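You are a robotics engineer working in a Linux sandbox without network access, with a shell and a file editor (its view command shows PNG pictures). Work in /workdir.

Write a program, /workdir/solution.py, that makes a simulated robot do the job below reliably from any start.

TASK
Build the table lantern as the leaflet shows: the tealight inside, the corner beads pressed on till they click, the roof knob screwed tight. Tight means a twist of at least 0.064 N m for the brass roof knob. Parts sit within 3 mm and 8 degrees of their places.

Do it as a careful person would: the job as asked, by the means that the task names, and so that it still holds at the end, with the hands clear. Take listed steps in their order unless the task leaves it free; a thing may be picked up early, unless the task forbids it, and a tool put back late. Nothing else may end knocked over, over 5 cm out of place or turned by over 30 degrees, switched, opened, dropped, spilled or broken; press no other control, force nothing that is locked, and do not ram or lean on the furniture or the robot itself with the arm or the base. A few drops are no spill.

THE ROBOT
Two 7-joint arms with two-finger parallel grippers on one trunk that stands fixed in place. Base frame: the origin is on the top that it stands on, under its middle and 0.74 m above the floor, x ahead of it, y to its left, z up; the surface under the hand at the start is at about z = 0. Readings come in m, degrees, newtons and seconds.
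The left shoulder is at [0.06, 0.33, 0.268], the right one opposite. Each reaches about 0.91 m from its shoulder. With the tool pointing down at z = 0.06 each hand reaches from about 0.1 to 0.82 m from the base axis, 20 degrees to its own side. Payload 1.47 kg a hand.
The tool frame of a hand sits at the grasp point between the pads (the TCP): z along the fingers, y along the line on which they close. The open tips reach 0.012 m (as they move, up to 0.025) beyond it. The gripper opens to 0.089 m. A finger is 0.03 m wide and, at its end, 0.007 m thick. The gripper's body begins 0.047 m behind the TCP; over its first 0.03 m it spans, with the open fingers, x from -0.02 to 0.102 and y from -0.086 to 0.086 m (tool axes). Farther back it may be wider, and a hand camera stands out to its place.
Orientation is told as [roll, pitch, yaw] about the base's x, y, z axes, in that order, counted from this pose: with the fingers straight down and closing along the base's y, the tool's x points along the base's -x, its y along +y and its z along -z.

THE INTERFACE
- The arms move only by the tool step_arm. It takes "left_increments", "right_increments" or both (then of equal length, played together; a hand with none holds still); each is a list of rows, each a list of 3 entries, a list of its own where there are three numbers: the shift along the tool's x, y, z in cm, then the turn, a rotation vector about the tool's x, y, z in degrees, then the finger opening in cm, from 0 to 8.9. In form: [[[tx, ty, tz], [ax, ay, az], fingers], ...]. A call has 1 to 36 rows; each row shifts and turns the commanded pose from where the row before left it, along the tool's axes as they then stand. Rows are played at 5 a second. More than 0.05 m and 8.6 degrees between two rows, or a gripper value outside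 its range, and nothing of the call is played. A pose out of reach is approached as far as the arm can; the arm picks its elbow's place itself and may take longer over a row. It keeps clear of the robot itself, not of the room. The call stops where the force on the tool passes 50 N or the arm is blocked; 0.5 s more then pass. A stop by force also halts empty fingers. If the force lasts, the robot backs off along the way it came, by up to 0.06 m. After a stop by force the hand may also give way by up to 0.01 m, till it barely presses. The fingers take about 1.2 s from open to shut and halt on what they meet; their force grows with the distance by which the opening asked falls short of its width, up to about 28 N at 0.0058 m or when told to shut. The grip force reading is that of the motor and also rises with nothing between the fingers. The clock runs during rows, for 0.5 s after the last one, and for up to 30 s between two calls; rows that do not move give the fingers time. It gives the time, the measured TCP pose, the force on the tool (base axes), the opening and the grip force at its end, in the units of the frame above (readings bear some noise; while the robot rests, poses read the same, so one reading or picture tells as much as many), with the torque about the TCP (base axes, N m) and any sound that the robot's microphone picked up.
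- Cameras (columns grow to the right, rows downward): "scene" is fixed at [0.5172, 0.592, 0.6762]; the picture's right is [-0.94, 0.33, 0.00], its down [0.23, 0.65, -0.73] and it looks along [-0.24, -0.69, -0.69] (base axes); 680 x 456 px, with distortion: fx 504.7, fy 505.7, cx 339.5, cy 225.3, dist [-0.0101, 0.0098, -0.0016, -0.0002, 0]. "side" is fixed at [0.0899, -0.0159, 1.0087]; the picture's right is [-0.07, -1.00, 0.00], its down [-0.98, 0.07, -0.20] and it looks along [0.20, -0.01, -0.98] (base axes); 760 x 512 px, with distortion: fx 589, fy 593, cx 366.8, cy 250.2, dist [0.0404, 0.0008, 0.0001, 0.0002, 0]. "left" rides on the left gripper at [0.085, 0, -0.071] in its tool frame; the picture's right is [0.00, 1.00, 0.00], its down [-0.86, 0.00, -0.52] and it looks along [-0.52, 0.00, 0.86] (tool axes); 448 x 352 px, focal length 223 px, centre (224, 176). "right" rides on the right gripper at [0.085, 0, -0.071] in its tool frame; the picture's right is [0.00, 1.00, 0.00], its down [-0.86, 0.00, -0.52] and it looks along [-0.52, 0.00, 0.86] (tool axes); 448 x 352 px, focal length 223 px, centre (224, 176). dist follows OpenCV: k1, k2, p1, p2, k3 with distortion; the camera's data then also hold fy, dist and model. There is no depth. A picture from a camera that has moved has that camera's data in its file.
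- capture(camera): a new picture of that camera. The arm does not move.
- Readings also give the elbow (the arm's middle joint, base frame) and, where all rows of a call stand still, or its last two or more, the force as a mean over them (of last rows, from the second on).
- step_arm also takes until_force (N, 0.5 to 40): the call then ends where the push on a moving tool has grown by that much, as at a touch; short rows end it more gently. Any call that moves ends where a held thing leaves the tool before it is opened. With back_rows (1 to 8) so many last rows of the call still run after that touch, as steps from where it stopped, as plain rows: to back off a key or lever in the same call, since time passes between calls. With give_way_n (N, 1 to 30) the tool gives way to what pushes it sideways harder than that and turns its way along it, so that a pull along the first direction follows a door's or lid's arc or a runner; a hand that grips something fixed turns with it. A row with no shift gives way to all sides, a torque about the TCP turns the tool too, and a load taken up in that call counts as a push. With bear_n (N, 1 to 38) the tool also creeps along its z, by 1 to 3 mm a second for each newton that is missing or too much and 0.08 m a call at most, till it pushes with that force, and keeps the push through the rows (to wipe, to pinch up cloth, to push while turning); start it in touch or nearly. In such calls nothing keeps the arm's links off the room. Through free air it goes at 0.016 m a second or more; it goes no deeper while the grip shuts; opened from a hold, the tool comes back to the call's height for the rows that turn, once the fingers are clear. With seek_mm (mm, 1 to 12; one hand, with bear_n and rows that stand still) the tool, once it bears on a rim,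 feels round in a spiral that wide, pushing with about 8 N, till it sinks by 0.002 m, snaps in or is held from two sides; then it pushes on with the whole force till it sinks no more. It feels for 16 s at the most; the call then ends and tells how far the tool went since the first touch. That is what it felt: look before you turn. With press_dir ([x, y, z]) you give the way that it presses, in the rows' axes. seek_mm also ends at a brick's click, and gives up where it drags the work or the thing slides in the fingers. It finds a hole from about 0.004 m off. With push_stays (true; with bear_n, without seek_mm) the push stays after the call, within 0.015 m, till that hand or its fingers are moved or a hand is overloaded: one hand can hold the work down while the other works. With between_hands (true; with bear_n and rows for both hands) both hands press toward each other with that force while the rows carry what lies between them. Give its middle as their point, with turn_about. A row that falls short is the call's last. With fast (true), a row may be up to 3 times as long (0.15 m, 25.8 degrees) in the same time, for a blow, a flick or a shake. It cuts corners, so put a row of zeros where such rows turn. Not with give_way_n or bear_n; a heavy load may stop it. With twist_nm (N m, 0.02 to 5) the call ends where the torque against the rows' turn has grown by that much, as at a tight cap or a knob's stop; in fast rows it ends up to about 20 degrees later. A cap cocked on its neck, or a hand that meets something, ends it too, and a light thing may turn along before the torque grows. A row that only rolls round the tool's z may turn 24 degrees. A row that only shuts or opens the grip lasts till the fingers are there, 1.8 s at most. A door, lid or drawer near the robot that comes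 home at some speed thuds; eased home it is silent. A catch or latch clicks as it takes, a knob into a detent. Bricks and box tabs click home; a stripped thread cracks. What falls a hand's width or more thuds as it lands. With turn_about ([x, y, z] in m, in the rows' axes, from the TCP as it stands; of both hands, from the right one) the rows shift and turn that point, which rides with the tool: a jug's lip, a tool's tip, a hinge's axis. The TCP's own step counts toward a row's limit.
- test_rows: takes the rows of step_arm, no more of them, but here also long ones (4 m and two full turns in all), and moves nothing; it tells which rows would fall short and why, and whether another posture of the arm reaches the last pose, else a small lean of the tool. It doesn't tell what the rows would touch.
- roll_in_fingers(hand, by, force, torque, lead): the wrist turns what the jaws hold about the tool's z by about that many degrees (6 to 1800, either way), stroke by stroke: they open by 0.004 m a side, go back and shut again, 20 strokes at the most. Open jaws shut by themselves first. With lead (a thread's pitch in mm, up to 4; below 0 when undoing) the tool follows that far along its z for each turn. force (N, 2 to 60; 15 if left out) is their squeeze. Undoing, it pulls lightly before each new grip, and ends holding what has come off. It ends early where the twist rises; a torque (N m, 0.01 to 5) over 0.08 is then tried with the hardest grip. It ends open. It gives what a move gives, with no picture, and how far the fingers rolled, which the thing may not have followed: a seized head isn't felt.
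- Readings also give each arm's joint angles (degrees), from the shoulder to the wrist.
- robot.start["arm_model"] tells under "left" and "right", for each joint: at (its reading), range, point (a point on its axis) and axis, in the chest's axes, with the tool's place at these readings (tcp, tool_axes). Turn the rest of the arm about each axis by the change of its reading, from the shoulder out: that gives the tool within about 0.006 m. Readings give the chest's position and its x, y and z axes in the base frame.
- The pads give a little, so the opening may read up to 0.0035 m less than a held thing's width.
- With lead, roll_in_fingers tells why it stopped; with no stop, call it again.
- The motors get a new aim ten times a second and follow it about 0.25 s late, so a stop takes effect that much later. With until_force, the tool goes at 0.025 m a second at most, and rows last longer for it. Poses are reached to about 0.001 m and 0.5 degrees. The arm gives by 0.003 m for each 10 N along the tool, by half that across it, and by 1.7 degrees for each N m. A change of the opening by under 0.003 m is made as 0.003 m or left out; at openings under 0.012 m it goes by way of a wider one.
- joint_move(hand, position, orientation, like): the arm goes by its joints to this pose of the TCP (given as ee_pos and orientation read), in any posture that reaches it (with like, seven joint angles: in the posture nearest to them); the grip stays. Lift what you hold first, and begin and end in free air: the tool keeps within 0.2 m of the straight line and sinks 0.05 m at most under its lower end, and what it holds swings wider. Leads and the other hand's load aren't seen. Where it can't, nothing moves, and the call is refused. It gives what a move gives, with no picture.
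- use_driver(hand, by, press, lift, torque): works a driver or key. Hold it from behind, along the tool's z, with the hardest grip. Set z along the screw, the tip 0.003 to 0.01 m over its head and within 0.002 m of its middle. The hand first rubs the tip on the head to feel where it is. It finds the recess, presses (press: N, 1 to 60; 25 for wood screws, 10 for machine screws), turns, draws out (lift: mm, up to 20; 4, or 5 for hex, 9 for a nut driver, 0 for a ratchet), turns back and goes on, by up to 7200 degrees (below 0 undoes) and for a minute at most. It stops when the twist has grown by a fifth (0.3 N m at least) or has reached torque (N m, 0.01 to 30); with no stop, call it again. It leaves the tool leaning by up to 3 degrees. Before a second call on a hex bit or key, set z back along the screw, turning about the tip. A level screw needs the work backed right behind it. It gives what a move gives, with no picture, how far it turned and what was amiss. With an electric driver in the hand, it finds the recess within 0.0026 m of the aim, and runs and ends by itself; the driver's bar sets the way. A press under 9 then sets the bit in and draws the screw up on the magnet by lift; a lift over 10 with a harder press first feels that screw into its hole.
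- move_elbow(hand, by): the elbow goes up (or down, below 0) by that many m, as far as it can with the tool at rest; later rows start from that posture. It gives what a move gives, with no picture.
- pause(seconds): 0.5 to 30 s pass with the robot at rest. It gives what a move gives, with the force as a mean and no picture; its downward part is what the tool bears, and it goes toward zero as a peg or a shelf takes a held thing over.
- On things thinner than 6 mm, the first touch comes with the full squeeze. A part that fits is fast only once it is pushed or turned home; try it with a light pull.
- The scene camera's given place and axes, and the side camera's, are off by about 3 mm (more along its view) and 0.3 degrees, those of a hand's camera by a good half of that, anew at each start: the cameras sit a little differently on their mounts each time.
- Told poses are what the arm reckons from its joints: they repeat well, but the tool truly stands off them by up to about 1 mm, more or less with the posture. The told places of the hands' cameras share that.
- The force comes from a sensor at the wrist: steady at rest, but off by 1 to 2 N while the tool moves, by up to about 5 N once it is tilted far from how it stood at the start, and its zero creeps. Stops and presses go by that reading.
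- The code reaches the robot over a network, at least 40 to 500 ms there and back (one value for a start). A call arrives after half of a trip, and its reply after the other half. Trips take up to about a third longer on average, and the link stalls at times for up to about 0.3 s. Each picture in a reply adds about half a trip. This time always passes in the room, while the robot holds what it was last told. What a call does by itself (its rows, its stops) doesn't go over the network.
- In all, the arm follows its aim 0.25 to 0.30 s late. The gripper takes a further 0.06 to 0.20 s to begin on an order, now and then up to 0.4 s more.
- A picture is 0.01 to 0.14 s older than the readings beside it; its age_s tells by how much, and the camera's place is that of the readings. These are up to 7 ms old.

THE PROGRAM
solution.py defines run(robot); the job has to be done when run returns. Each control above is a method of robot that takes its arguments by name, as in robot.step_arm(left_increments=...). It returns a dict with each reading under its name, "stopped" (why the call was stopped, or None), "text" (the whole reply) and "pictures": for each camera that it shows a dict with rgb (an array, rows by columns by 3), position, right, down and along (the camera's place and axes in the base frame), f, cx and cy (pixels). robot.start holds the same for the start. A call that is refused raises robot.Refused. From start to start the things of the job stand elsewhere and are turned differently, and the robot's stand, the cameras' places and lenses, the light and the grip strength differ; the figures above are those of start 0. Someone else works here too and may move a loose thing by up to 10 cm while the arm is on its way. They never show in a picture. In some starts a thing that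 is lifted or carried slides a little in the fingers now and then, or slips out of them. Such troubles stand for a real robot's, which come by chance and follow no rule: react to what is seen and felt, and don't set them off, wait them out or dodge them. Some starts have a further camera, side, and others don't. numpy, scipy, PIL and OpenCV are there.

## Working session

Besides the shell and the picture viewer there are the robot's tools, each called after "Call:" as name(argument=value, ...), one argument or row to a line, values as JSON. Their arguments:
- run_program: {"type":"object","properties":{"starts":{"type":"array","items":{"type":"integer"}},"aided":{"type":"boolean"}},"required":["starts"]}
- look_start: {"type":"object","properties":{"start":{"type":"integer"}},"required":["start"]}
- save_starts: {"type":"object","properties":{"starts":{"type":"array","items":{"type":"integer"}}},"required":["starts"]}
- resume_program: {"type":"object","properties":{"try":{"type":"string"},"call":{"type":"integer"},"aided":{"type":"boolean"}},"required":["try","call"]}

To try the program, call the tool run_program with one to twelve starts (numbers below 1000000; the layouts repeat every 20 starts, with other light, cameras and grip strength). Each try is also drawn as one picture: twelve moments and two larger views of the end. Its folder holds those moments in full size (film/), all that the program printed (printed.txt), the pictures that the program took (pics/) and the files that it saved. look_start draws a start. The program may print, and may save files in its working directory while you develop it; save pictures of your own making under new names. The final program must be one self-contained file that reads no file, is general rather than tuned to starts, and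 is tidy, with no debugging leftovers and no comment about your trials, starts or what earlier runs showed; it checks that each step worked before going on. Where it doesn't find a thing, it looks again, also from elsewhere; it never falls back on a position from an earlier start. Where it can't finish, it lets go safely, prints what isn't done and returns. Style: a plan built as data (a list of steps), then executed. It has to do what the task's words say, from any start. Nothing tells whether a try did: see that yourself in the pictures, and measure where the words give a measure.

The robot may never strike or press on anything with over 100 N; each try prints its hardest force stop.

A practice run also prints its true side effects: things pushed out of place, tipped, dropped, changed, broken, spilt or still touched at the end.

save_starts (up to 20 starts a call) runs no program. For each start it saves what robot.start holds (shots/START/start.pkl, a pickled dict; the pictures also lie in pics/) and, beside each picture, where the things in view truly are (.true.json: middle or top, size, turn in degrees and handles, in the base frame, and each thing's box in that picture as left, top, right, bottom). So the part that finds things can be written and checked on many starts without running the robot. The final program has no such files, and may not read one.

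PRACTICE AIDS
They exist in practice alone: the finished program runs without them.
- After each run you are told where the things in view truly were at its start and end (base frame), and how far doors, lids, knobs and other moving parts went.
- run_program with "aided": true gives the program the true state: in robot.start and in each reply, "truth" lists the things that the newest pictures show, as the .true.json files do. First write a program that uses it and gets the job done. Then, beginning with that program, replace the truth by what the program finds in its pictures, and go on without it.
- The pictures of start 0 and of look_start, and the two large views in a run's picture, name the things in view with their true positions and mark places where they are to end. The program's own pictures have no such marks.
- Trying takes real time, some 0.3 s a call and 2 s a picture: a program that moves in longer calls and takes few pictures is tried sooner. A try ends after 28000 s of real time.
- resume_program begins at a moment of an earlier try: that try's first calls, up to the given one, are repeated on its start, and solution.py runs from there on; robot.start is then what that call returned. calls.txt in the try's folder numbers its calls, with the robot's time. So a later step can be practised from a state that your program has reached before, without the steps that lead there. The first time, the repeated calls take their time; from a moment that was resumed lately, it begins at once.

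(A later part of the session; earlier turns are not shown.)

View /workdir/v/a.png

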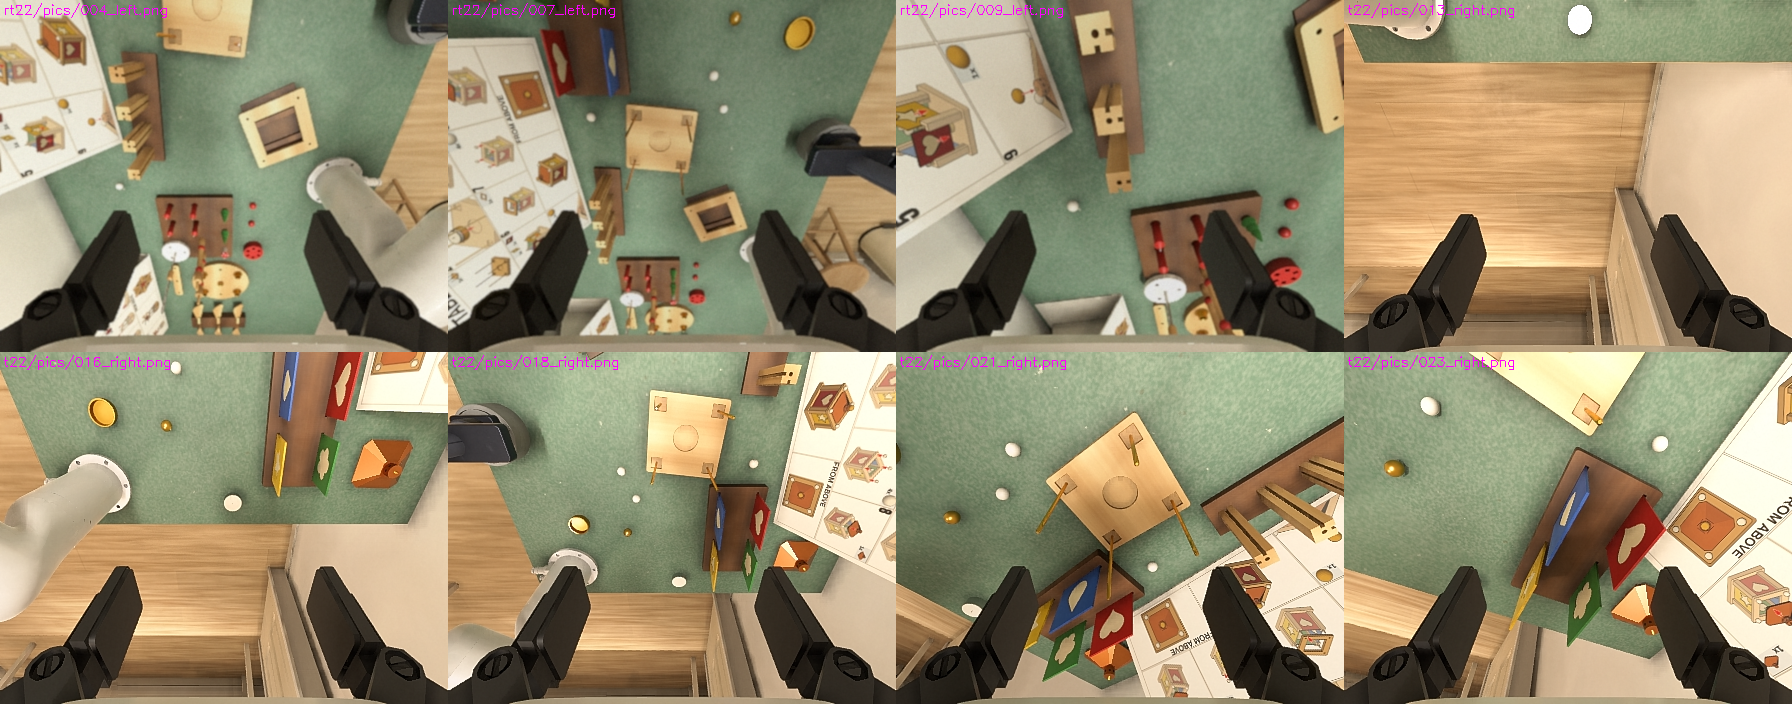

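Call:
run_program(
  starts=[20,21,23,24,25,26,27,28,29],
  aided=true,
)

```text
start 20: the program ran to its end; ended at 39 s after 20 calls; force stops 0; side effects: none; picture: runs/009_start20/film.png
truly, at the start (base frame, m): lantern base middle [0.319, 0.032, 0.066], turned -86.0 degrees; brass tealight dish middle [0.204, -0.095, 0.007], turned -164.0 degrees; tealight middle [0.352, -0.096, 0.009], turned 9.0 degrees; grooved post middle [0.478, 0.272, 0.062], turned 95.0 degrees; grooved post middle [0.483, 0.219, 0.062], turned -175.0 degrees; grooved post middle [0.487, 0.165, 0.062], turned 95.0 degrees; grooved post middle [0.492, 0.111, 0.062], turned -175.0 degrees; red window panel middle [0.494, -0.157, 0.052], turned -90.0 degrees; yellow window panel middle [0.414, -0.273, 0.052], turned -90.0 degrees; green window panel middle [0.494, -0.273, 0.052], turned -90.0 degrees; blue window panel middle [0.414, -0.157, 0.052], turned -90.0 degrees; square frame middle [0.31, 0.222, 0.019], turned -84.0 degrees; copper roof middle [0.226, -0.233, 0.029], turned 30.0 degrees; white corner bead middle [0.499, 0.033, 0.008], turned 75.0 degrees; white corner bead middle [0.447, -0.049, 0.008], turned -39.0 degrees; white corner bead middle [0.189, 0.039, 0.008], turned 111.0 degrees
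truly, at the end (base frame, m): lantern base middle [0.319, 0.032, 0.066], turned -86.0 degrees; brass tealight dish middle [0.204, -0.095, 0.007], turned -164.0 degrees; tealight middle [0.352, -0.096, 0.009], turned 9.0 degrees; grooved post middle [0.478, 0.272, 0.062], turned 95.0 degrees; grooved post middle [0.483, 0.219, 0.062], turned -175.0 degrees; grooved post middle [0.487, 0.165, 0.062], turned 95.0 degrees; grooved post middle [0.492, 0.111, 0.062], turned -175.0 degrees; red window panel middle [0.494, -0.157, 0.052], turned -90.0 degrees; yellow window panel middle [0.414, -0.273, 0.052], turned -90.0 degrees; green window panel middle [0.494, -0.273, 0.052], turned -90.0 degrees; blue window panel middle [0.414, -0.157, 0.052], turned -90.0 degrees; square frame middle [0.31, 0.222, 0.019], turned -84.0 degrees; copper roof middle [0.226, -0.233, 0.029], turned 30.0 degrees; white corner bead middle [0.499, 0.033, 0.008], turned 75.0 degrees; white corner bead middle [0.447, -0.049, 0.008], turned -39.0 degrees; white corner bead middle [0.189, 0.039, 0.008], turned 111.0 degrees
survey left None [-0.3  0.3  0.7] [28.2, -28.1, 6.7, 118.1, 3.2, 90.0, -55.6] [-24. 368. 551.] 
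survey left None [-0.4  1.3 -0.4] [36.2, 6.3, 24.6, 85.2, -2.7, 89.1, -29.2] [111. 265. 554.] 
post left None [ 0.6 -0.7  0.3] [14.6, -7.2, -3.8, 129.6, -0.7, 57.4, -86.7] [ 76. 329. 565.] 
frame left None [-0.7 -0.7  0.4] [24.2, -37.0, 4.7, 159.0, 3.4, 57.9, -87.3] [-65. 381. 533.] 
survey right None [ 0.1  1.  -0.3] [39.3, -51.3, -37.9, 119.7, -29.4, 103.0, -83.8] [ -77. -483.  484.] 
survey right None [ 0.2 -1.1  0. ] [44.8, -41.2, -16.8, 125.0, -11.0, 94.9, -58.9] [ -39. -450.  522.] 
survey right None [ 0.1 -0.2 -0.2] [51.3, -13.3, -1.1, 106.0, -0.3, 87.5, -39.6] [  51. -343.  565.] 
base right None [ 0.4 -0.7  0.3] [57.3, -3.8, 0.6, 122.5, 0.0, 61.5, -86.6] [  77. -302.  564.] 
panel right None [-0.1  0.5  0. ] [46.0, -12.9, -15.5, 134.9, -4.2, 57.6, -82.8] [  59. -351.  565.]

start 21: the program ran to its end; ended at 33 s after 20 calls; force stops 0; side effects: none; picture: runs/009_start21/film.png
truly, at the start (base frame, m): lantern base middle [0.331, 0.036, 0.066], turned -100.0 degrees; brass tealight dish middle [0.316, -0.155, 0.007], turned 72.0 degrees; tealight middle [0.089, -0.012, 0.009], turned 70.0 degrees; grooved post middle [0.474, 0.263, 0.062], turned 89.0 degrees; grooved post middle [0.474, 0.209, 0.062], turned 179.0 degrees; grooved post middle [0.473, 0.155, 0.062], turned 89.0 degrees; grooved post middle [0.473, 0.101, 0.062], turned 179.0 degrees; red window panel middle [0.494, -0.157, 0.052], turned -90.0 degrees; yellow window panel middle [0.414, -0.273, 0.052], turned -90.0 degrees; green window panel middle [0.494, -0.273, 0.052], turned -90.0 degrees; blue window panel middle [0.414, -0.157, 0.052], turned -90.0 degrees; square frame middle [0.296, 0.237, 0.019], turned -83.0 degrees; copper roof middle [0.255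, -0.255, 0.029], turned 9.0 degrees; white corner bead middle [0.403, 0.203, 0.008], turned 38.0 degrees; white corner bead middle [0.272, -0.073, 0.008], turned -171.0 degrees; white corner bead middle [0.346, -0.097, 0.008], turned 172.0 degrees
truly, at the end (base frame, m): lantern base middle [0.331, 0.036, 0.066], turned -100.0 degrees; brass tealight dish middle [0.316, -0.155, 0.007], turned 72.0 degrees; tealight middle [0.089, -0.012, 0.009], turned 70.0 degrees; grooved post middle [0.474, 0.263, 0.062], turned 89.0 degrees; grooved post middle [0.474, 0.209, 0.062], turned 179.0 degrees; grooved post middle [0.473, 0.155, 0.062], turned 89.0 degrees; grooved post middle [0.473, 0.101, 0.062], turned 179.0 degrees; red window panel middle [0.494, -0.157, 0.052], turned -90.0 degrees; yellow window panel middle [0.414, -0.273, 0.052], turned -90.0 degrees; green window panel middle [0.494, -0.273, 0.052], turned -90.0 degrees; blue window panel middle [0.414, -0.157, 0.052], turned -90.0 degrees; square frame middle [0.296, 0.237, 0.019], turned -83.0 degrees; copper roof middle [0.255, -0.255, 0.029], turned 9.0 degrees; white corner bead middle [0.403, 0.203, 0.008], turned 38.0 degrees; white corner bead middle [0.272, -0.073, 0.008], turned -171.0 degrees; white corner bead middle [0.346, -0.097, 0.008], turned 172.0 degrees
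survey left None [-0.6  0.1 -0.4] [22.8, -28.8, 10.5, 118.5, 5.1, 89.8, -58.2] [-32. 358. 550.] 
survey left None [-0.6 -0.4 -0.4] [31.3, 6.8, 30.3, 84.8, -3.5, 89.3, -28.7] [115. 266. 554.] 
post left None [0.8 0.3 0.3] [10.4, -7.6, 1.4, 130.0, 0.3, 57.4, -87.7] [ 73. 326. 565.] 
frame left None [-0.7  0.2  0.6] [20.2, -42.2, 7.1, 161.8, 5.4, 60.4, -89.1] [-91. 378. 520.] 
survey right None [0.6 0.6 0.6] [37.6, -50.0, -37.3, 119.6, -28.7, 102.4, -85.4] [ -77. -476.  488.] 
survey right None [ 0.1 -0.5  0.8] [44.2, -41.0, -16.4, 124.8, -10.8, 94.9, -59.2] [ -40. -448.  522.] 
survey right None [-0.2  0.1 -0.1] [50.7, -13.3, -0.5, 105.9, -0.3, 87.6, -39.7] [  50. -343.  565.] 
base right None [-0.3 -0.7  0.6] [55.9, -1.9, 1.0, 120.3, 0.0, 61.8, -86.6] [  83. -294.  563.] 
panel right None [-0.1 -0.3  0.4] [44.7, -12.9, -14.4, 134.9, -3.9, 57.7, -83.3] [  58. -350.  565.]

start 23: the program ran to its end; ended at 36 s after 20 calls; force stops 0; side effects: none; picture: runs/009_start23/film.png
truly, at the start (base frame, m): lantern base middle [0.347, -0.103, 0.066], turned -91.0 degrees; brass tealight dish middle [0.21, -0.205, 0.007], turned -144.0 degrees; tealight middle [0.312, -0.246, 0.009], turned 57.0 degrees; grooved post middle [0.481, 0.18, 0.062], turned 84.0 degrees; grooved post middle [0.475, 0.126, 0.062], turned 174.0 degrees; grooved post middle [0.47, 0.072, 0.062], turned 84.0 degrees; grooved post middle [0.464, 0.019, 0.062], turned 174.0 degrees; red window panel middle [0.477, -0.3, 0.052], turned -90.0 degrees; yellow window panel middle [0.396, -0.415, 0.052], turned -90.0 degrees; green window panel middle [0.476, -0.416, 0.052], turned -90.0 degrees; blue window panel middle [0.397, -0.299, 0.052], turned -90.0 degrees; square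 frame middle [0.237, 0.081, 0.019], turned -63.0 degrees; copper roof middle [0.177, -0.458, 0.029], turned 5.0 degrees; white corner bead middle [0.502, -0.035, 0.008], turned 78.0 degrees; white corner bead middle [0.23, -0.063, 0.008], turned -104.0 degrees; white corner bead middle [0.594, -0.388, 0.008], turned -37.0 degrees
truly, at the end (base frame, m): lantern base middle [0.347, -0.103, 0.066], turned -91.0 degrees; brass tealight dish middle [0.21, -0.205, 0.007], turned -144.0 degrees; tealight middle [0.312, -0.246, 0.009], turned 57.0 degrees; grooved post middle [0.481, 0.18, 0.062], turned 84.0 degrees; grooved post middle [0.475, 0.126, 0.062], turned 174.0 degrees; grooved post middle [0.47, 0.072, 0.062], turned 84.0 degrees; grooved post middle [0.464, 0.019, 0.062], turned 174.0 degrees; red window panel middle [0.477, -0.3, 0.052], turned -90.0 degrees; yellow window panel middle [0.396, -0.415, 0.052], turned -90.0 degrees; green window panel middle [0.476, -0.416, 0.052], turned -90.0 degrees; blue window panel middle [0.397, -0.299, 0.052], turned -90.0 degrees; square frame middle [0.237, 0.081, 0.019], turned -63.0 degrees; copper roof middle [0.177, -0.458, 0.029], turned 5.0 degrees; white corner bead middle [0.502, -0.035, 0.008], turned 78.0 degrees; white corner bead middle [0.23, -0.063, 0.008], turned -104.0 degrees; white corner bead middle [0.594, -0.388, 0.008], turned -37.0 degrees
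survey left None [-0.2  0.1  0. ] [19.8, -29.0, 12.5, 118.4, 6.2, 90.0, -59.2] [-36. 352. 549.] 
survey left None [-0.4 -1.1 -1.1] [28.7, 7.5, 33.3, 84.4, -4.0, 89.5, -28.4] [118. 266. 553.] 
post left None [0.4 0.5 1. ] [10.2, -2.4, 11.7, 124.3, 0.6, 58.2, -88.2] [ 96. 313. 563.] 
frame left None [-0.6  0.8  0.4] [31.7, -31.9, 26.7, 153.2, 16.4, 57.2, -98.9] [-50. 370. 542.] 
survey right None [-0.3  0.4  0.2] [9.4, -38.3, -25.1, 121.2, -15.2, 94.4, -102.0] [ -79. -376.  527.] 
survey right None [-0.4  0.1 -0.5] [15.9, -38.6, 0.6, 125.4, 0.6, 93.3, -73.5] [ -77. -368.  530.] 
survey right None [-0.9  0.8  0.1] [22.0, -14.8, 23.6, 105.9, 6.0, 87.8, -45.3] [  26. -321.  564.] 
base right None [-0.6  0.4  0.6] [26.9, -19.8, 14.5, 137.4, 5.6, 62.1, -90.4] [   8. -342.  561.] 
panel right None [-0.7 -0.2  0.2] [9.5, -23.9, -0.1, 144.9, -0.1, 58.9, -85.9] [ -10. -342.  557.]

start 24: the program ran to its end; ended at 33 s after 18 calls; force stops 0; side effects: none; picture: runs/009_start24/film.png
truly, at the start (base frame, m): lantern base middle [0.253, -0.306, 0.066], turned 95.0 degrees; brass tealight dish middle [0.446, -0.616, 0.007], turned -101.0 degrees; tealight middle [0.251, -0.502, 0.009], turned -35.0 degrees; grooved post middle [0.469, -0.004, 0.062], turned 92.0 degrees; grooved post middle [0.471, -0.058, 0.062], turned -178.0 degrees; grooved post middle [0.473, -0.112, 0.062], turned 92.0 degrees; grooved post middle [0.475, -0.166, 0.062], turned -178.0 degrees; red window panel middle [0.494, -0.397, 0.052], turned -88.0 degrees; yellow window panel middle [0.418, -0.516, 0.052], turned -88.0 degrees; green window panel middle [0.498, -0.513, 0.052], turned -88.0 degrees; blue window panel middle [0.414, -0.4, 0.052], turned -88.0 degrees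; square frame middle [0.294, -0.054, 0.019], turned -103.0 degrees; copper roof middle [0.138, -0.507, 0.029], turned 83.0 degrees; white corner bead middle [0.431, -0.242, 0.008], turned -151.0 degrees; white corner bead middle [0.36, -0.47, 0.008], turned 142.0 degrees; white corner bead middle [0.387, -0.269, 0.008], turned -5.0 degrees
truly, at the end (base frame, m): lantern base middle [0.253, -0.306, 0.066], turned 95.0 degrees; brass tealight dish middle [0.446, -0.616, 0.007], turned -101.0 degrees; tealight middle [0.251, -0.502, 0.009], turned -35.0 degrees; grooved post middle [0.469, -0.004, 0.062], turned 92.0 degrees; grooved post middle [0.471, -0.058, 0.062], turned -178.0 degrees; grooved post middle [0.473, -0.112, 0.062], turned 92.0 degrees; grooved post middle [0.475, -0.166, 0.062], turned -178.0 degrees; red window panel middle [0.494, -0.397, 0.052], turned -88.0 degrees; yellow window panel middle [0.418, -0.516, 0.052], turned -88.0 degrees; green window panel middle [0.498, -0.513, 0.052], turned -88.0 degrees; blue window panel middle [0.414, -0.4, 0.052], turned -88.0 degrees; square frame middle [0.294, -0.054, 0.019], turned -103.0 degrees; copper roof middle [0.138, -0.507, 0.029], turned 83.0 degrees; white corner bead middle [0.431, -0.242, 0.008], turned -151.0 degrees; white corner bead middle [0.36, -0.47, 0.008], turned 142.0 degrees; white corner bead middle [0.387, -0.269, 0.008], turned -5.0 degrees
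survey left None [-0.3 -0.4 -0.9] [29.7, -28.5, 5.7, 118.8, 2.6, 89.3, -55.0] [-24. 372. 550.] 
survey left None [-0.9 -0.8  0.2] [37.5, 6.6, 23.4, 84.5, -2.4, 89.5, -29.1] [112. 264. 553.] 
post left None [-0.1 -0.1 -0.4] [25.2, 13.3, 17.6, 105.8, -4.2, 61.9, -85.0] [158. 266. 542.] 
frame left None [-0.8 -0.7  1.1] [33.6, 0.4, 28.5, 126.3, -0.2, 53.5, -86.4] [ 86. 282. 561.] 
survey right None [ 0.  -0.1  0. ] [8.3, -38.1, -24.5, 121.3, -14.7, 94.1, -102.2] [ -78. -372.  528.] 
survey right None [-0.1 -0.4  0.6] [14.9, -38.6, 1.3, 125.2, 0.9, 93.3, -73.7] [ -77. -365.  530.] 
survey right None [0.5 0.7 0.4] [20.9, -14.8, 24.5, 105.7, 6.0, 87.9, -45.2] [  25. -320.  564.] 
panel right None [0.2 0.3 1.2] [3.0, -19.5, -9.6, 141.0, -3.9, 58.2, -82.9] [  11. -341.  561.]

start 25: the program ran to its end; ended at 33 s after 20 calls; force stops 0; side effects: none; picture: runs/009_start25/film.png
truly, at the start (base frame, m): lantern base middle [0.359, 0.003, 0.066], turned -77.0 degrees; brass tealight dish middle [0.184, -0.058, 0.007], turned 141.0 degrees; tealight middle [0.481, 0.035, 0.009], turned -103.0 degrees; grooved post middle [0.463, 0.299, 0.062], turned 94.0 degrees; grooved post middle [0.467, 0.245, 0.062], turned -176.0 degrees; grooved post middle [0.471, 0.191, 0.062], turned 94.0 degrees; grooved post middle [0.474, 0.137, 0.062], turned -176.0 degrees; red window panel middle [0.474, -0.182, 0.052], turned -86.0 degrees; yellow window panel middle [0.403, -0.303, 0.052], turned -86.0 degrees; green window panel middle [0.483, -0.297, 0.052], turned -86.0 degrees; blue window panel middle [0.394, -0.188, 0.052], turned -86.0 degrees; square frame middle [0.33, 0.223, 0.019], turned -77.0 degrees; copper roof middle [0.221, -0.333, 0.029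], turned -120.0 degrees; white corner bead middle [0.308, 0.34, 0.008], turned 159.0 degrees; white corner bead middle [0.496, -0.032, 0.008], turned -86.0 degrees; white corner bead middle [0.173, 0.186, 0.008], turned -51.0 degrees
truly, at the end (base frame, m): lantern base middle [0.359, 0.003, 0.066], turned -77.0 degrees; brass tealight dish middle [0.184, -0.058, 0.007], turned 141.0 degrees; tealight middle [0.481, 0.035, 0.009], turned -103.0 degrees; grooved post middle [0.463, 0.299, 0.062], turned 94.0 degrees; grooved post middle [0.467, 0.245, 0.062], turned -176.0 degrees; grooved post middle [0.471, 0.191, 0.062], turned 94.0 degrees; grooved post middle [0.474, 0.137, 0.062], turned -176.0 degrees; red window panel middle [0.474, -0.182, 0.052], turned -86.0 degrees; yellow window panel middle [0.403, -0.303, 0.052], turned -86.0 degrees; green window panel middle [0.483, -0.297, 0.052], turned -86.0 degrees; blue window panel middle [0.394, -0.188, 0.052], turned -86.0 degrees; square frame middle [0.33, 0.223, 0.019], turned -77.0 degrees; copper roof middle [0.221, -0.333, 0.029], turned -120.0 degrees; white corner bead middle [0.308, 0.34, 0.008], turned 159.0 degrees; white corner bead middle [0.496, -0.032, 0.008], turned -86.0 degrees; white corner bead middle [0.173, 0.186, 0.008], turned -51.0 degrees
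survey left None [ 0.2  0.6 -0.5] [6.9, -31.0, 21.3, 118.3, 10.8, 90.7, -64.6] [-50. 324. 544.] 
survey left None [-0.1 -0.2 -0.3] [15.9, 8.7, 47.9, 84.5, -6.5, 89.7, -26.7] [126. 271. 552.] 
post left None [ 0.5  0.2 -0.1] [-7.3, -10.7, 13.7, 132.9, 3.2, 57.7, -89.8] [ 57. 317. 565.] 
frame left None [-0.8  0.2  0.2] [4.1, -34.4, 21.9, 155.6, 14.4, 58.0, -97.0] [-66. 319. 537.] 
survey right None [-0.3  0.1 -0.2] [35.2, -48.7, -36.8, 119.8, -27.4, 101.5, -86.8] [ -79. -467.  493.] 
survey right None [-0.3 -1.   0.7] [42.0, -40.6, -15.2, 124.8, -9.8, 94.9, -60.3] [ -44. -442.  524.] 
survey right None [-0.7 -0.4  0.3] [48.6, -13.4, 1.3, 105.9, 0.2, 87.6, -40.1] [  48. -342.  565.] 
base right None [-0.1  0.1  0.1] [51.8, -3.5, -0.2, 122.2, 0.2, 61.3, -86.7] [  82. -303.  564.] 
panel right None [-0.3 -0.4  0.2] [41.5, -19.2, -13.9, 140.4, -5.0, 58.6, -82.2] [  32. -371.  562.]

start 26: the program ran to its end; ended at 36 s after 18 calls; force stops 0; side effects: none; picture: runs/009_start26/film.png
truly, at the start (base frame, m): lantern base middle [0.347, 0.01, 0.066], turned -90.0 degrees; brass tealight dish middle [0.289, -0.122, 0.007], turned 71.0 degrees; tealight middle [0.499, 0.001, 0.009], turned -69.0 degrees; grooved post middle [0.476, 0.275, 0.062], turned 89.0 degrees; grooved post middle [0.475, 0.221, 0.062], turned 179.0 degrees; grooved post middle [0.475, 0.167, 0.062], turned 89.0 degrees; grooved post middle [0.474, 0.113, 0.062], turned 179.0 degrees; red window panel middle [0.494, -0.157, 0.052], turned -90.0 degrees; yellow window panel middle [0.414, -0.273, 0.052], turned -90.0 degrees; green window panel middle [0.494, -0.273, 0.052], turned -90.0 degrees; blue window panel middle [0.414, -0.157, 0.052], turned -90.0 degrees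; square frame middle [0.194, 0.196, 0.019], turned -123.0 degrees; copper roof middle [0.222, -0.327, 0.029], turned -44.0 degrees; white corner bead middle [0.367, -0.119, 0.008], turned 101.0 degrees; white corner bead middle [0.447, -0.061, 0.008], turned 6.0 degrees; white corner bead middle [0.147, -0.053, 0.008], turned -157.0 degrees
truly, at the end (base frame, m): lantern base middle [0.347, 0.01, 0.066], turned -90.0 degrees; brass tealight dish middle [0.289, -0.122, 0.007], turned 71.0 degrees; tealight middle [0.499, 0.001, 0.009], turned -69.0 degrees; grooved post middle [0.476, 0.275, 0.062], turned 89.0 degrees; grooved post middle [0.475, 0.221, 0.062], turned 179.0 degrees; grooved post middle [0.475, 0.167, 0.062], turned 89.0 degrees; grooved post middle [0.474, 0.113, 0.062], turned 179.0 degrees; red window panel middle [0.494, -0.157, 0.052], turned -90.0 degrees; yellow window panel middle [0.414, -0.273, 0.052], turned -90.0 degrees; green window panel middle [0.494, -0.273, 0.052], turned -90.0 degrees; blue window panel middle [0.414, -0.157, 0.052], turned -90.0 degrees; square frame middle [0.194, 0.196, 0.019], turned -123.0 degrees; copper roof middle [0.222, -0.327, 0.029], turned -44.0 degrees; white corner bead middle [0.367, -0.119, 0.008], turned 101.0 degrees; white corner bead middle [0.447, -0.061, 0.008], turned 6.0 degrees; white corner bead middle [0.147, -0.053, 0.008], turned -157.0 degrees
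survey left None [ 0.2  0.3 -0.3] [26.3, -28.3, 7.9, 118.3, 3.9, 89.7, -56.8] [-27. 365. 551.] 
survey left None [0.5 0.7 0.8] [34.4, 6.5, 26.4, 84.8, -2.7, 89.2, -29.4] [113. 266. 554.] 
post left None [ 0.7 -0.8 -0.2] [12.8, -7.4, -2.5, 129.9, -0.3, 57.5, -87.1] [ 74. 329. 565.] 
survey right None [0.7 0.4 0.7] [37.5, -49.6, -37.4, 119.4, -28.4, 102.5, -85.6] [ -76. -475.  490.] 
survey right None [ 0.  -1.4  0.9] [44.1, -41.0, -16.5, 124.8, -10.6, 95.0, -59.6] [ -40. -448.  522.] 
survey right None [-1.1  1.  -0.3] [50.7, -13.3, -0.4, 105.9, 0.0, 87.5, -39.9] [  50. -343.  565.] 
base right None [ 0.  -0.1  0.4] [54.6, -4.0, -1.3, 122.8, 0.0, 61.1, -86.8] [  79. -305.  564.] 
panel right None [ 0.1  0.6 -0.2] [45.5, -12.7, -15.1, 134.7, -4.1, 57.7, -83.2] [  59. -350.  565.]

start 27: the program ran to its end; ended at 42 s after 22 calls; force stops 0; side effects: none; picture: runs/009_start27/film.png
truly, at the start (base frame, m): lantern base middle [0.35, 0.041, 0.066], turned -92.0 degrees; brass tealight dish middle [0.322, -0.075, 0.007], turned 163.0 degrees; tealight middle [0.221, -0.043, 0.009], turned -161.0 degrees; grooved post middle [0.445, 0.323, 0.062], turned 95.0 degrees; grooved post middle [0.451, 0.269, 0.062], turned -175.0 degrees; grooved post middle [0.456, 0.216, 0.062], turned 95.0 degrees; grooved post middle [0.461, 0.162, 0.062], turned -175.0 degrees; red window panel middle [0.494, -0.157, 0.052], turned -90.0 degrees; yellow window panel middle [0.414, -0.273, 0.052], turned -90.0 degrees; green window panel middle [0.494, -0.273, 0.052], turned -90.0 degrees; blue window panel middle [0.414, -0.157, 0.052], turned -90.0 degrees; square frame middle [0.319, 0.216, 0.019], turned -86.0 degrees; copper roof middle [0.292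, -0.311, 0.029], turned -114.0 degrees; white corner bead middle [0.173, 0.143, 0.008], turned -147.0 degrees; white corner bead middle [0.502, 0.025, 0.008], turned 17.0 degrees; white corner bead middle [0.459, -0.017, 0.008], turned -37.0 degrees
truly, at the end (base frame, m): lantern base middle [0.35, 0.041, 0.066], turned -92.0 degrees; brass tealight dish middle [0.322, -0.075, 0.007], turned 163.0 degrees; tealight middle [0.221, -0.043, 0.009], turned -161.0 degrees; grooved post middle [0.445, 0.323, 0.062], turned 95.0 degrees; grooved post middle [0.451, 0.269, 0.062], turned -175.0 degrees; grooved post middle [0.456, 0.216, 0.062], turned 95.0 degrees; grooved post middle [0.461, 0.162, 0.062], turned -175.0 degrees; red window panel middle [0.494, -0.157, 0.052], turned -90.0 degrees; yellow window panel middle [0.414, -0.273, 0.052], turned -90.0 degrees; green window panel middle [0.494, -0.273, 0.052], turned -90.0 degrees; blue window panel middle [0.414, -0.157, 0.052], turned -90.0 degrees; square frame middle [0.319, 0.216, 0.019], turned -86.0 degrees; copper roof middle [0.292, -0.311, 0.029], turned -114.0 degrees; white corner bead middle [0.173, 0.143, 0.008], turned -147.0 degrees; white corner bead middle [0.502, 0.025, 0.008], turned 17.0 degrees; white corner bead middle [0.459, -0.017, 0.008], turned -37.0 degrees
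survey left None [-0.3  0.   0. ] [44.9, -28.3, -5.1, 118.5, -2.6, 89.6, -49.6] [ -2. 399. 551.] 
survey left None [-0.2  0.1 -0.1] [51.1, 6.0, 8.5, 84.9, -1.0, 89.1, -30.6] [106. 261. 554.] 
post left None [-0.6 -0.4  0.6] [30.7, -15.7, -25.1, 136.3, -7.9, 58.5, -80.6] [ 42. 366. 563.] 
frame left None [-0.4 -0.5  0.7] [40.7, -34.7, -11.3, 157.1, -7.6, 57.3, -78.2] [-28. 419. 538.] 
survey right None [0.3 0.6 0.5] [-20.4, -33.5, -6.1, 121.9, -3.8, 91.4, -115.8] [ -53. -294.  541.] 
survey right None [-0.3  0.2  0.2] [-13.6, -41.7, 18.5, 124.7, 12.0, 95.4, -88.4] [ -89. -277.  520.] 
survey right None [-0.4  0.2  1.1] [-16.0, -24.8, 50.8, 105.1, 19.2, 91.2, -57.6] [ -18. -265.  548.] 
base right None [-0.6  0.6  0.1] [-7.7, 2.1, 63.7, 117.3, -1.8, 61.8, -85.2] [ 100. -288.  560.] 
panel right None [ 0.3  0.1 -0.2] [-17.6, -17.3, 44.3, 134.3, 14.3, 59.2, -98.0] [  22. -280.  559.] 
roof right None [ 0.2  0.6 -0.1] [-15.9, -53.9, 25.1, 159.5, 21.1, 73.0, -101.9] [-135. -251.  479.]

start 28: the program ran to its end; ended at 37 s after 20 calls; force stops 0; side effects: none; picture: runs/009_start28/film.png
truly, at the start (base frame, m): lantern base middle [0.387, -0.193, 0.066], turned 91.0 degrees; brass tealight dish middle [0.219, -0.165, 0.007], turned -31.0 degrees; tealight middle [0.348, -0.441, 0.009], turned -6.0 degrees; grooved post middle [0.474, 0.099, 0.062], turned 88.0 degrees; grooved post middle [0.472, 0.045, 0.062], turned 178.0 degrees; grooved post middle [0.471, -0.009, 0.062], turned 88.0 degrees; grooved post middle [0.469, -0.063, 0.062], turned 178.0 degrees; red window panel middle [0.494, -0.357, 0.052], turned -90.0 degrees; yellow window panel middle [0.415, -0.473, 0.052], turned -90.0 degrees; green window panel middle [0.494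, -0.473, 0.052], turned -90.0 degrees; blue window panel middle [0.415, -0.357, 0.052], turned -90.0 degrees; square frame middle [0.261, -0.012, 0.019], turned -89.0 degrees; copper roof middle [0.162, -0.486, 0.029], turned -77.0 degrees; white corner bead middle [0.261, -0.354, 0.008], turned -65.0 degrees; white corner bead middle [0.489, -0.2, 0.008], turned -74.0 degrees; white corner bead middle [0.376, 0.052, 0.008], turned 148.0 degrees
truly, at the end (base frame, m): lantern base middle [0.387, -0.193, 0.066], turned 91.0 degrees; brass tealight dish middle [0.219, -0.165, 0.007], turned -31.0 degrees; tealight middle [0.348, -0.441, 0.009], turned -6.0 degrees; grooved post middle [0.474, 0.099, 0.062], turned 88.0 degrees; grooved post middle [0.472, 0.045, 0.062], turned 178.0 degrees; grooved post middle [0.471, -0.009, 0.062], turned 88.0 degrees; grooved post middle [0.469, -0.063, 0.062], turned 178.0 degrees; red window panel middle [0.494, -0.357, 0.052], turned -90.0 degrees; yellow window panel middle [0.415, -0.473, 0.052], turned -90.0 degrees; green window panel middle [0.494, -0.473, 0.052], turned -90.0 degrees; blue window panel middle [0.415, -0.357, 0.052], turned -90.0 degrees; square frame middle [0.261, -0.012, 0.019], turned -89.0 degrees; copper roof middle [0.162, -0.486, 0.029], turned -77.0 degrees; white corner bead middle [0.261, -0.354, 0.008], turned -65.0 degrees; white corner bead middle [0.489, -0.2, 0.008], turned -74.0 degrees; white corner bead middle [0.376, 0.052, 0.008], turned 148.0 degrees
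survey left None [ 0.   0.5 -0.3] [18.7, -29.1, 13.3, 118.4, 6.5, 90.0, -59.6] [-37. 350. 549.] 
survey left None [1.1 0.7 0.5] [27.4, 7.3, 34.5, 84.4, -4.1, 89.7, -28.4] [118. 267. 553.] 
post left None [-0.4 -0.2 -0.6] [11.7, 2.9, 20.1, 118.6, -1.1, 58.9, -86.9] [119. 299. 558.] 
frame left None [-0.8 -0.3 -0.3] [28.1, -11.4, 34.4, 137.1, 8.2, 52.7, -92.8] [ 32. 311. 564.] 
survey right None [0.2 0.5 0.1] [29.7, -46.0, -34.7, 120.3, -24.7, 99.3, -90.1] [ -82. -446.  503.] 
survey right None [-0.4 -0.5 -0.9] [35.4, -40.0, -11.3, 125.4, -7.2, 93.8, -63.7] [ -55. -425.  526.] 
survey right None [-1.3  0.8  0.3] [42.0, -13.6, 7.0, 106.0, 1.6, 87.5, -41.4] [  42. -337.  565.] 
base right None [0.  0.3 0.4] [38.9, -22.0, -10.7, 139.6, -4.5, 62.1, -81.8] [  18. -376.  559.] 
panel right None [ 0.3 -0.1  0.5] [24.2, -21.7, -23.0, 141.5, -9.6, 59.1, -78.2] [  10. -375.  558.]

start 29: the program ran to its end; ended at 35 s after 18 calls; force stops 0; side effects: none; picture: runs/009_start29/film.png
truly, at the start (base frame, m): lantern base middle [0.232, -0.019, 0.066], turned 80.0 degrees; brass tealight dish middle [0.183, -0.314, 0.007], turned -14.0 degrees; tealight middle [0.091, -0.157, 0.009], turned 148.0 degrees; grooved post middle [0.384, 0.232, 0.062], turned 96.0 degrees; grooved post middle [0.39, 0.178, 0.062], turned -174.0 degrees; grooved post middle [0.395, 0.125, 0.062], turned 96.0 degrees; grooved post middle [0.401, 0.071, 0.062], turned -174.0 degrees; red window panel middle [0.45, -0.232, 0.052], turned -91.0 degrees; yellow window panel middle [0.367, -0.346, 0.052], turned -91.0 degrees; green window panel middle [0.447, -0.348, 0.052], turned -91.0 degrees; blue window panel middle [0.37, -0.23, 0.052], turned -91.0 degrees; square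 frame middle [0.206, 0.178, 0.019], turned -60.0 degrees; copper roof middle [0.247, -0.43, 0.029], turned 56.0 degrees; white corner bead middle [0.247, -0.144, 0.008], turned -67.0 degrees; white corner bead middle [0.551, -0.318, 0.008], turned 173.0 degrees; white corner bead middle [0.28, -0.199, 0.008], turned -102.0 degrees
truly, at the end (base frame, m): lantern base middle [0.232, -0.019, 0.066], turned 80.0 degrees; brass tealight dish middle [0.183, -0.314, 0.007], turned -14.0 degrees; tealight middle [0.091, -0.157, 0.009], turned 148.0 degrees; grooved post middle [0.384, 0.232, 0.062], turned 96.0 degrees; grooved post middle [0.39, 0.178, 0.062], turned -174.0 degrees; grooved post middle [0.395, 0.125, 0.062], turned 96.0 degrees; grooved post middle [0.401, 0.071, 0.062], turned -174.0 degrees; red window panel middle [0.45, -0.232, 0.052], turned -91.0 degrees; yellow window panel middle [0.367, -0.346, 0.052], turned -91.0 degrees; green window panel middle [0.447, -0.348, 0.052], turned -91.0 degrees; blue window panel middle [0.37, -0.23, 0.052], turned -91.0 degrees; square frame middle [0.206, 0.178, 0.019], turned -60.0 degrees; copper roof middle [0.247, -0.43, 0.029], turned 56.0 degrees; white corner bead middle [0.247, -0.144, 0.008], turned -67.0 degrees; white corner bead middle [0.551, -0.318, 0.008], turned 173.0 degrees; white corner bead middle [0.28, -0.199, 0.008], turned -102.0 degrees
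survey left None [-0.4  0.4 -0.5] [20.3, -29.1, 12.2, 118.6, 5.9, 89.8, -58.9] [-35. 353. 549.] 
survey left None [-0.3  0.1 -0.1] [28.9, 6.9, 32.9, 84.9, -3.8, 89.3, -28.5] [116. 267. 554.] 
post left None [-0.3  0.8 -0.2] [15.7, -23.9, 4.0, 144.9, 1.9, 59.0, -88.6] [ -9. 346. 557.] 
survey right None [-0.2  0.   0. ] [34.9, -48.4, -36.5, 119.8, -27.3, 101.4, -87.3] [ -79. -465.  494.] 
survey right None [ 0.2 -1.2  0.2] [41.6, -40.5, -15.0, 124.9, -9.7, 94.7, -60.6] [ -44. -441.  524.] 
survey right None [-1.2  0.3  0.3] [48.1, -13.3, 1.7, 105.8, 0.4, 87.8, -40.2] [  48. -341.  565.] 
base right None [0.4 0.4 0.2] [63.0, -21.3, 2.2, 139.4, 1.1, 62.0, -86.6] [  32. -380.  560.] 
panel right None [ 0.2 -0.   0.5] [39.4, -27.3, -15.9, 146.5, -8.3, 60.4, -78.4] [   0. -398.  552.]
```

```bash
cd /workdir
sed -i "s/^        print(tag,H.side.*/        s and print(tag,s)/" e6.py; cat src/a_base.py src/b_hand.py e6.py > solution.py
```

```text
(no output)
```

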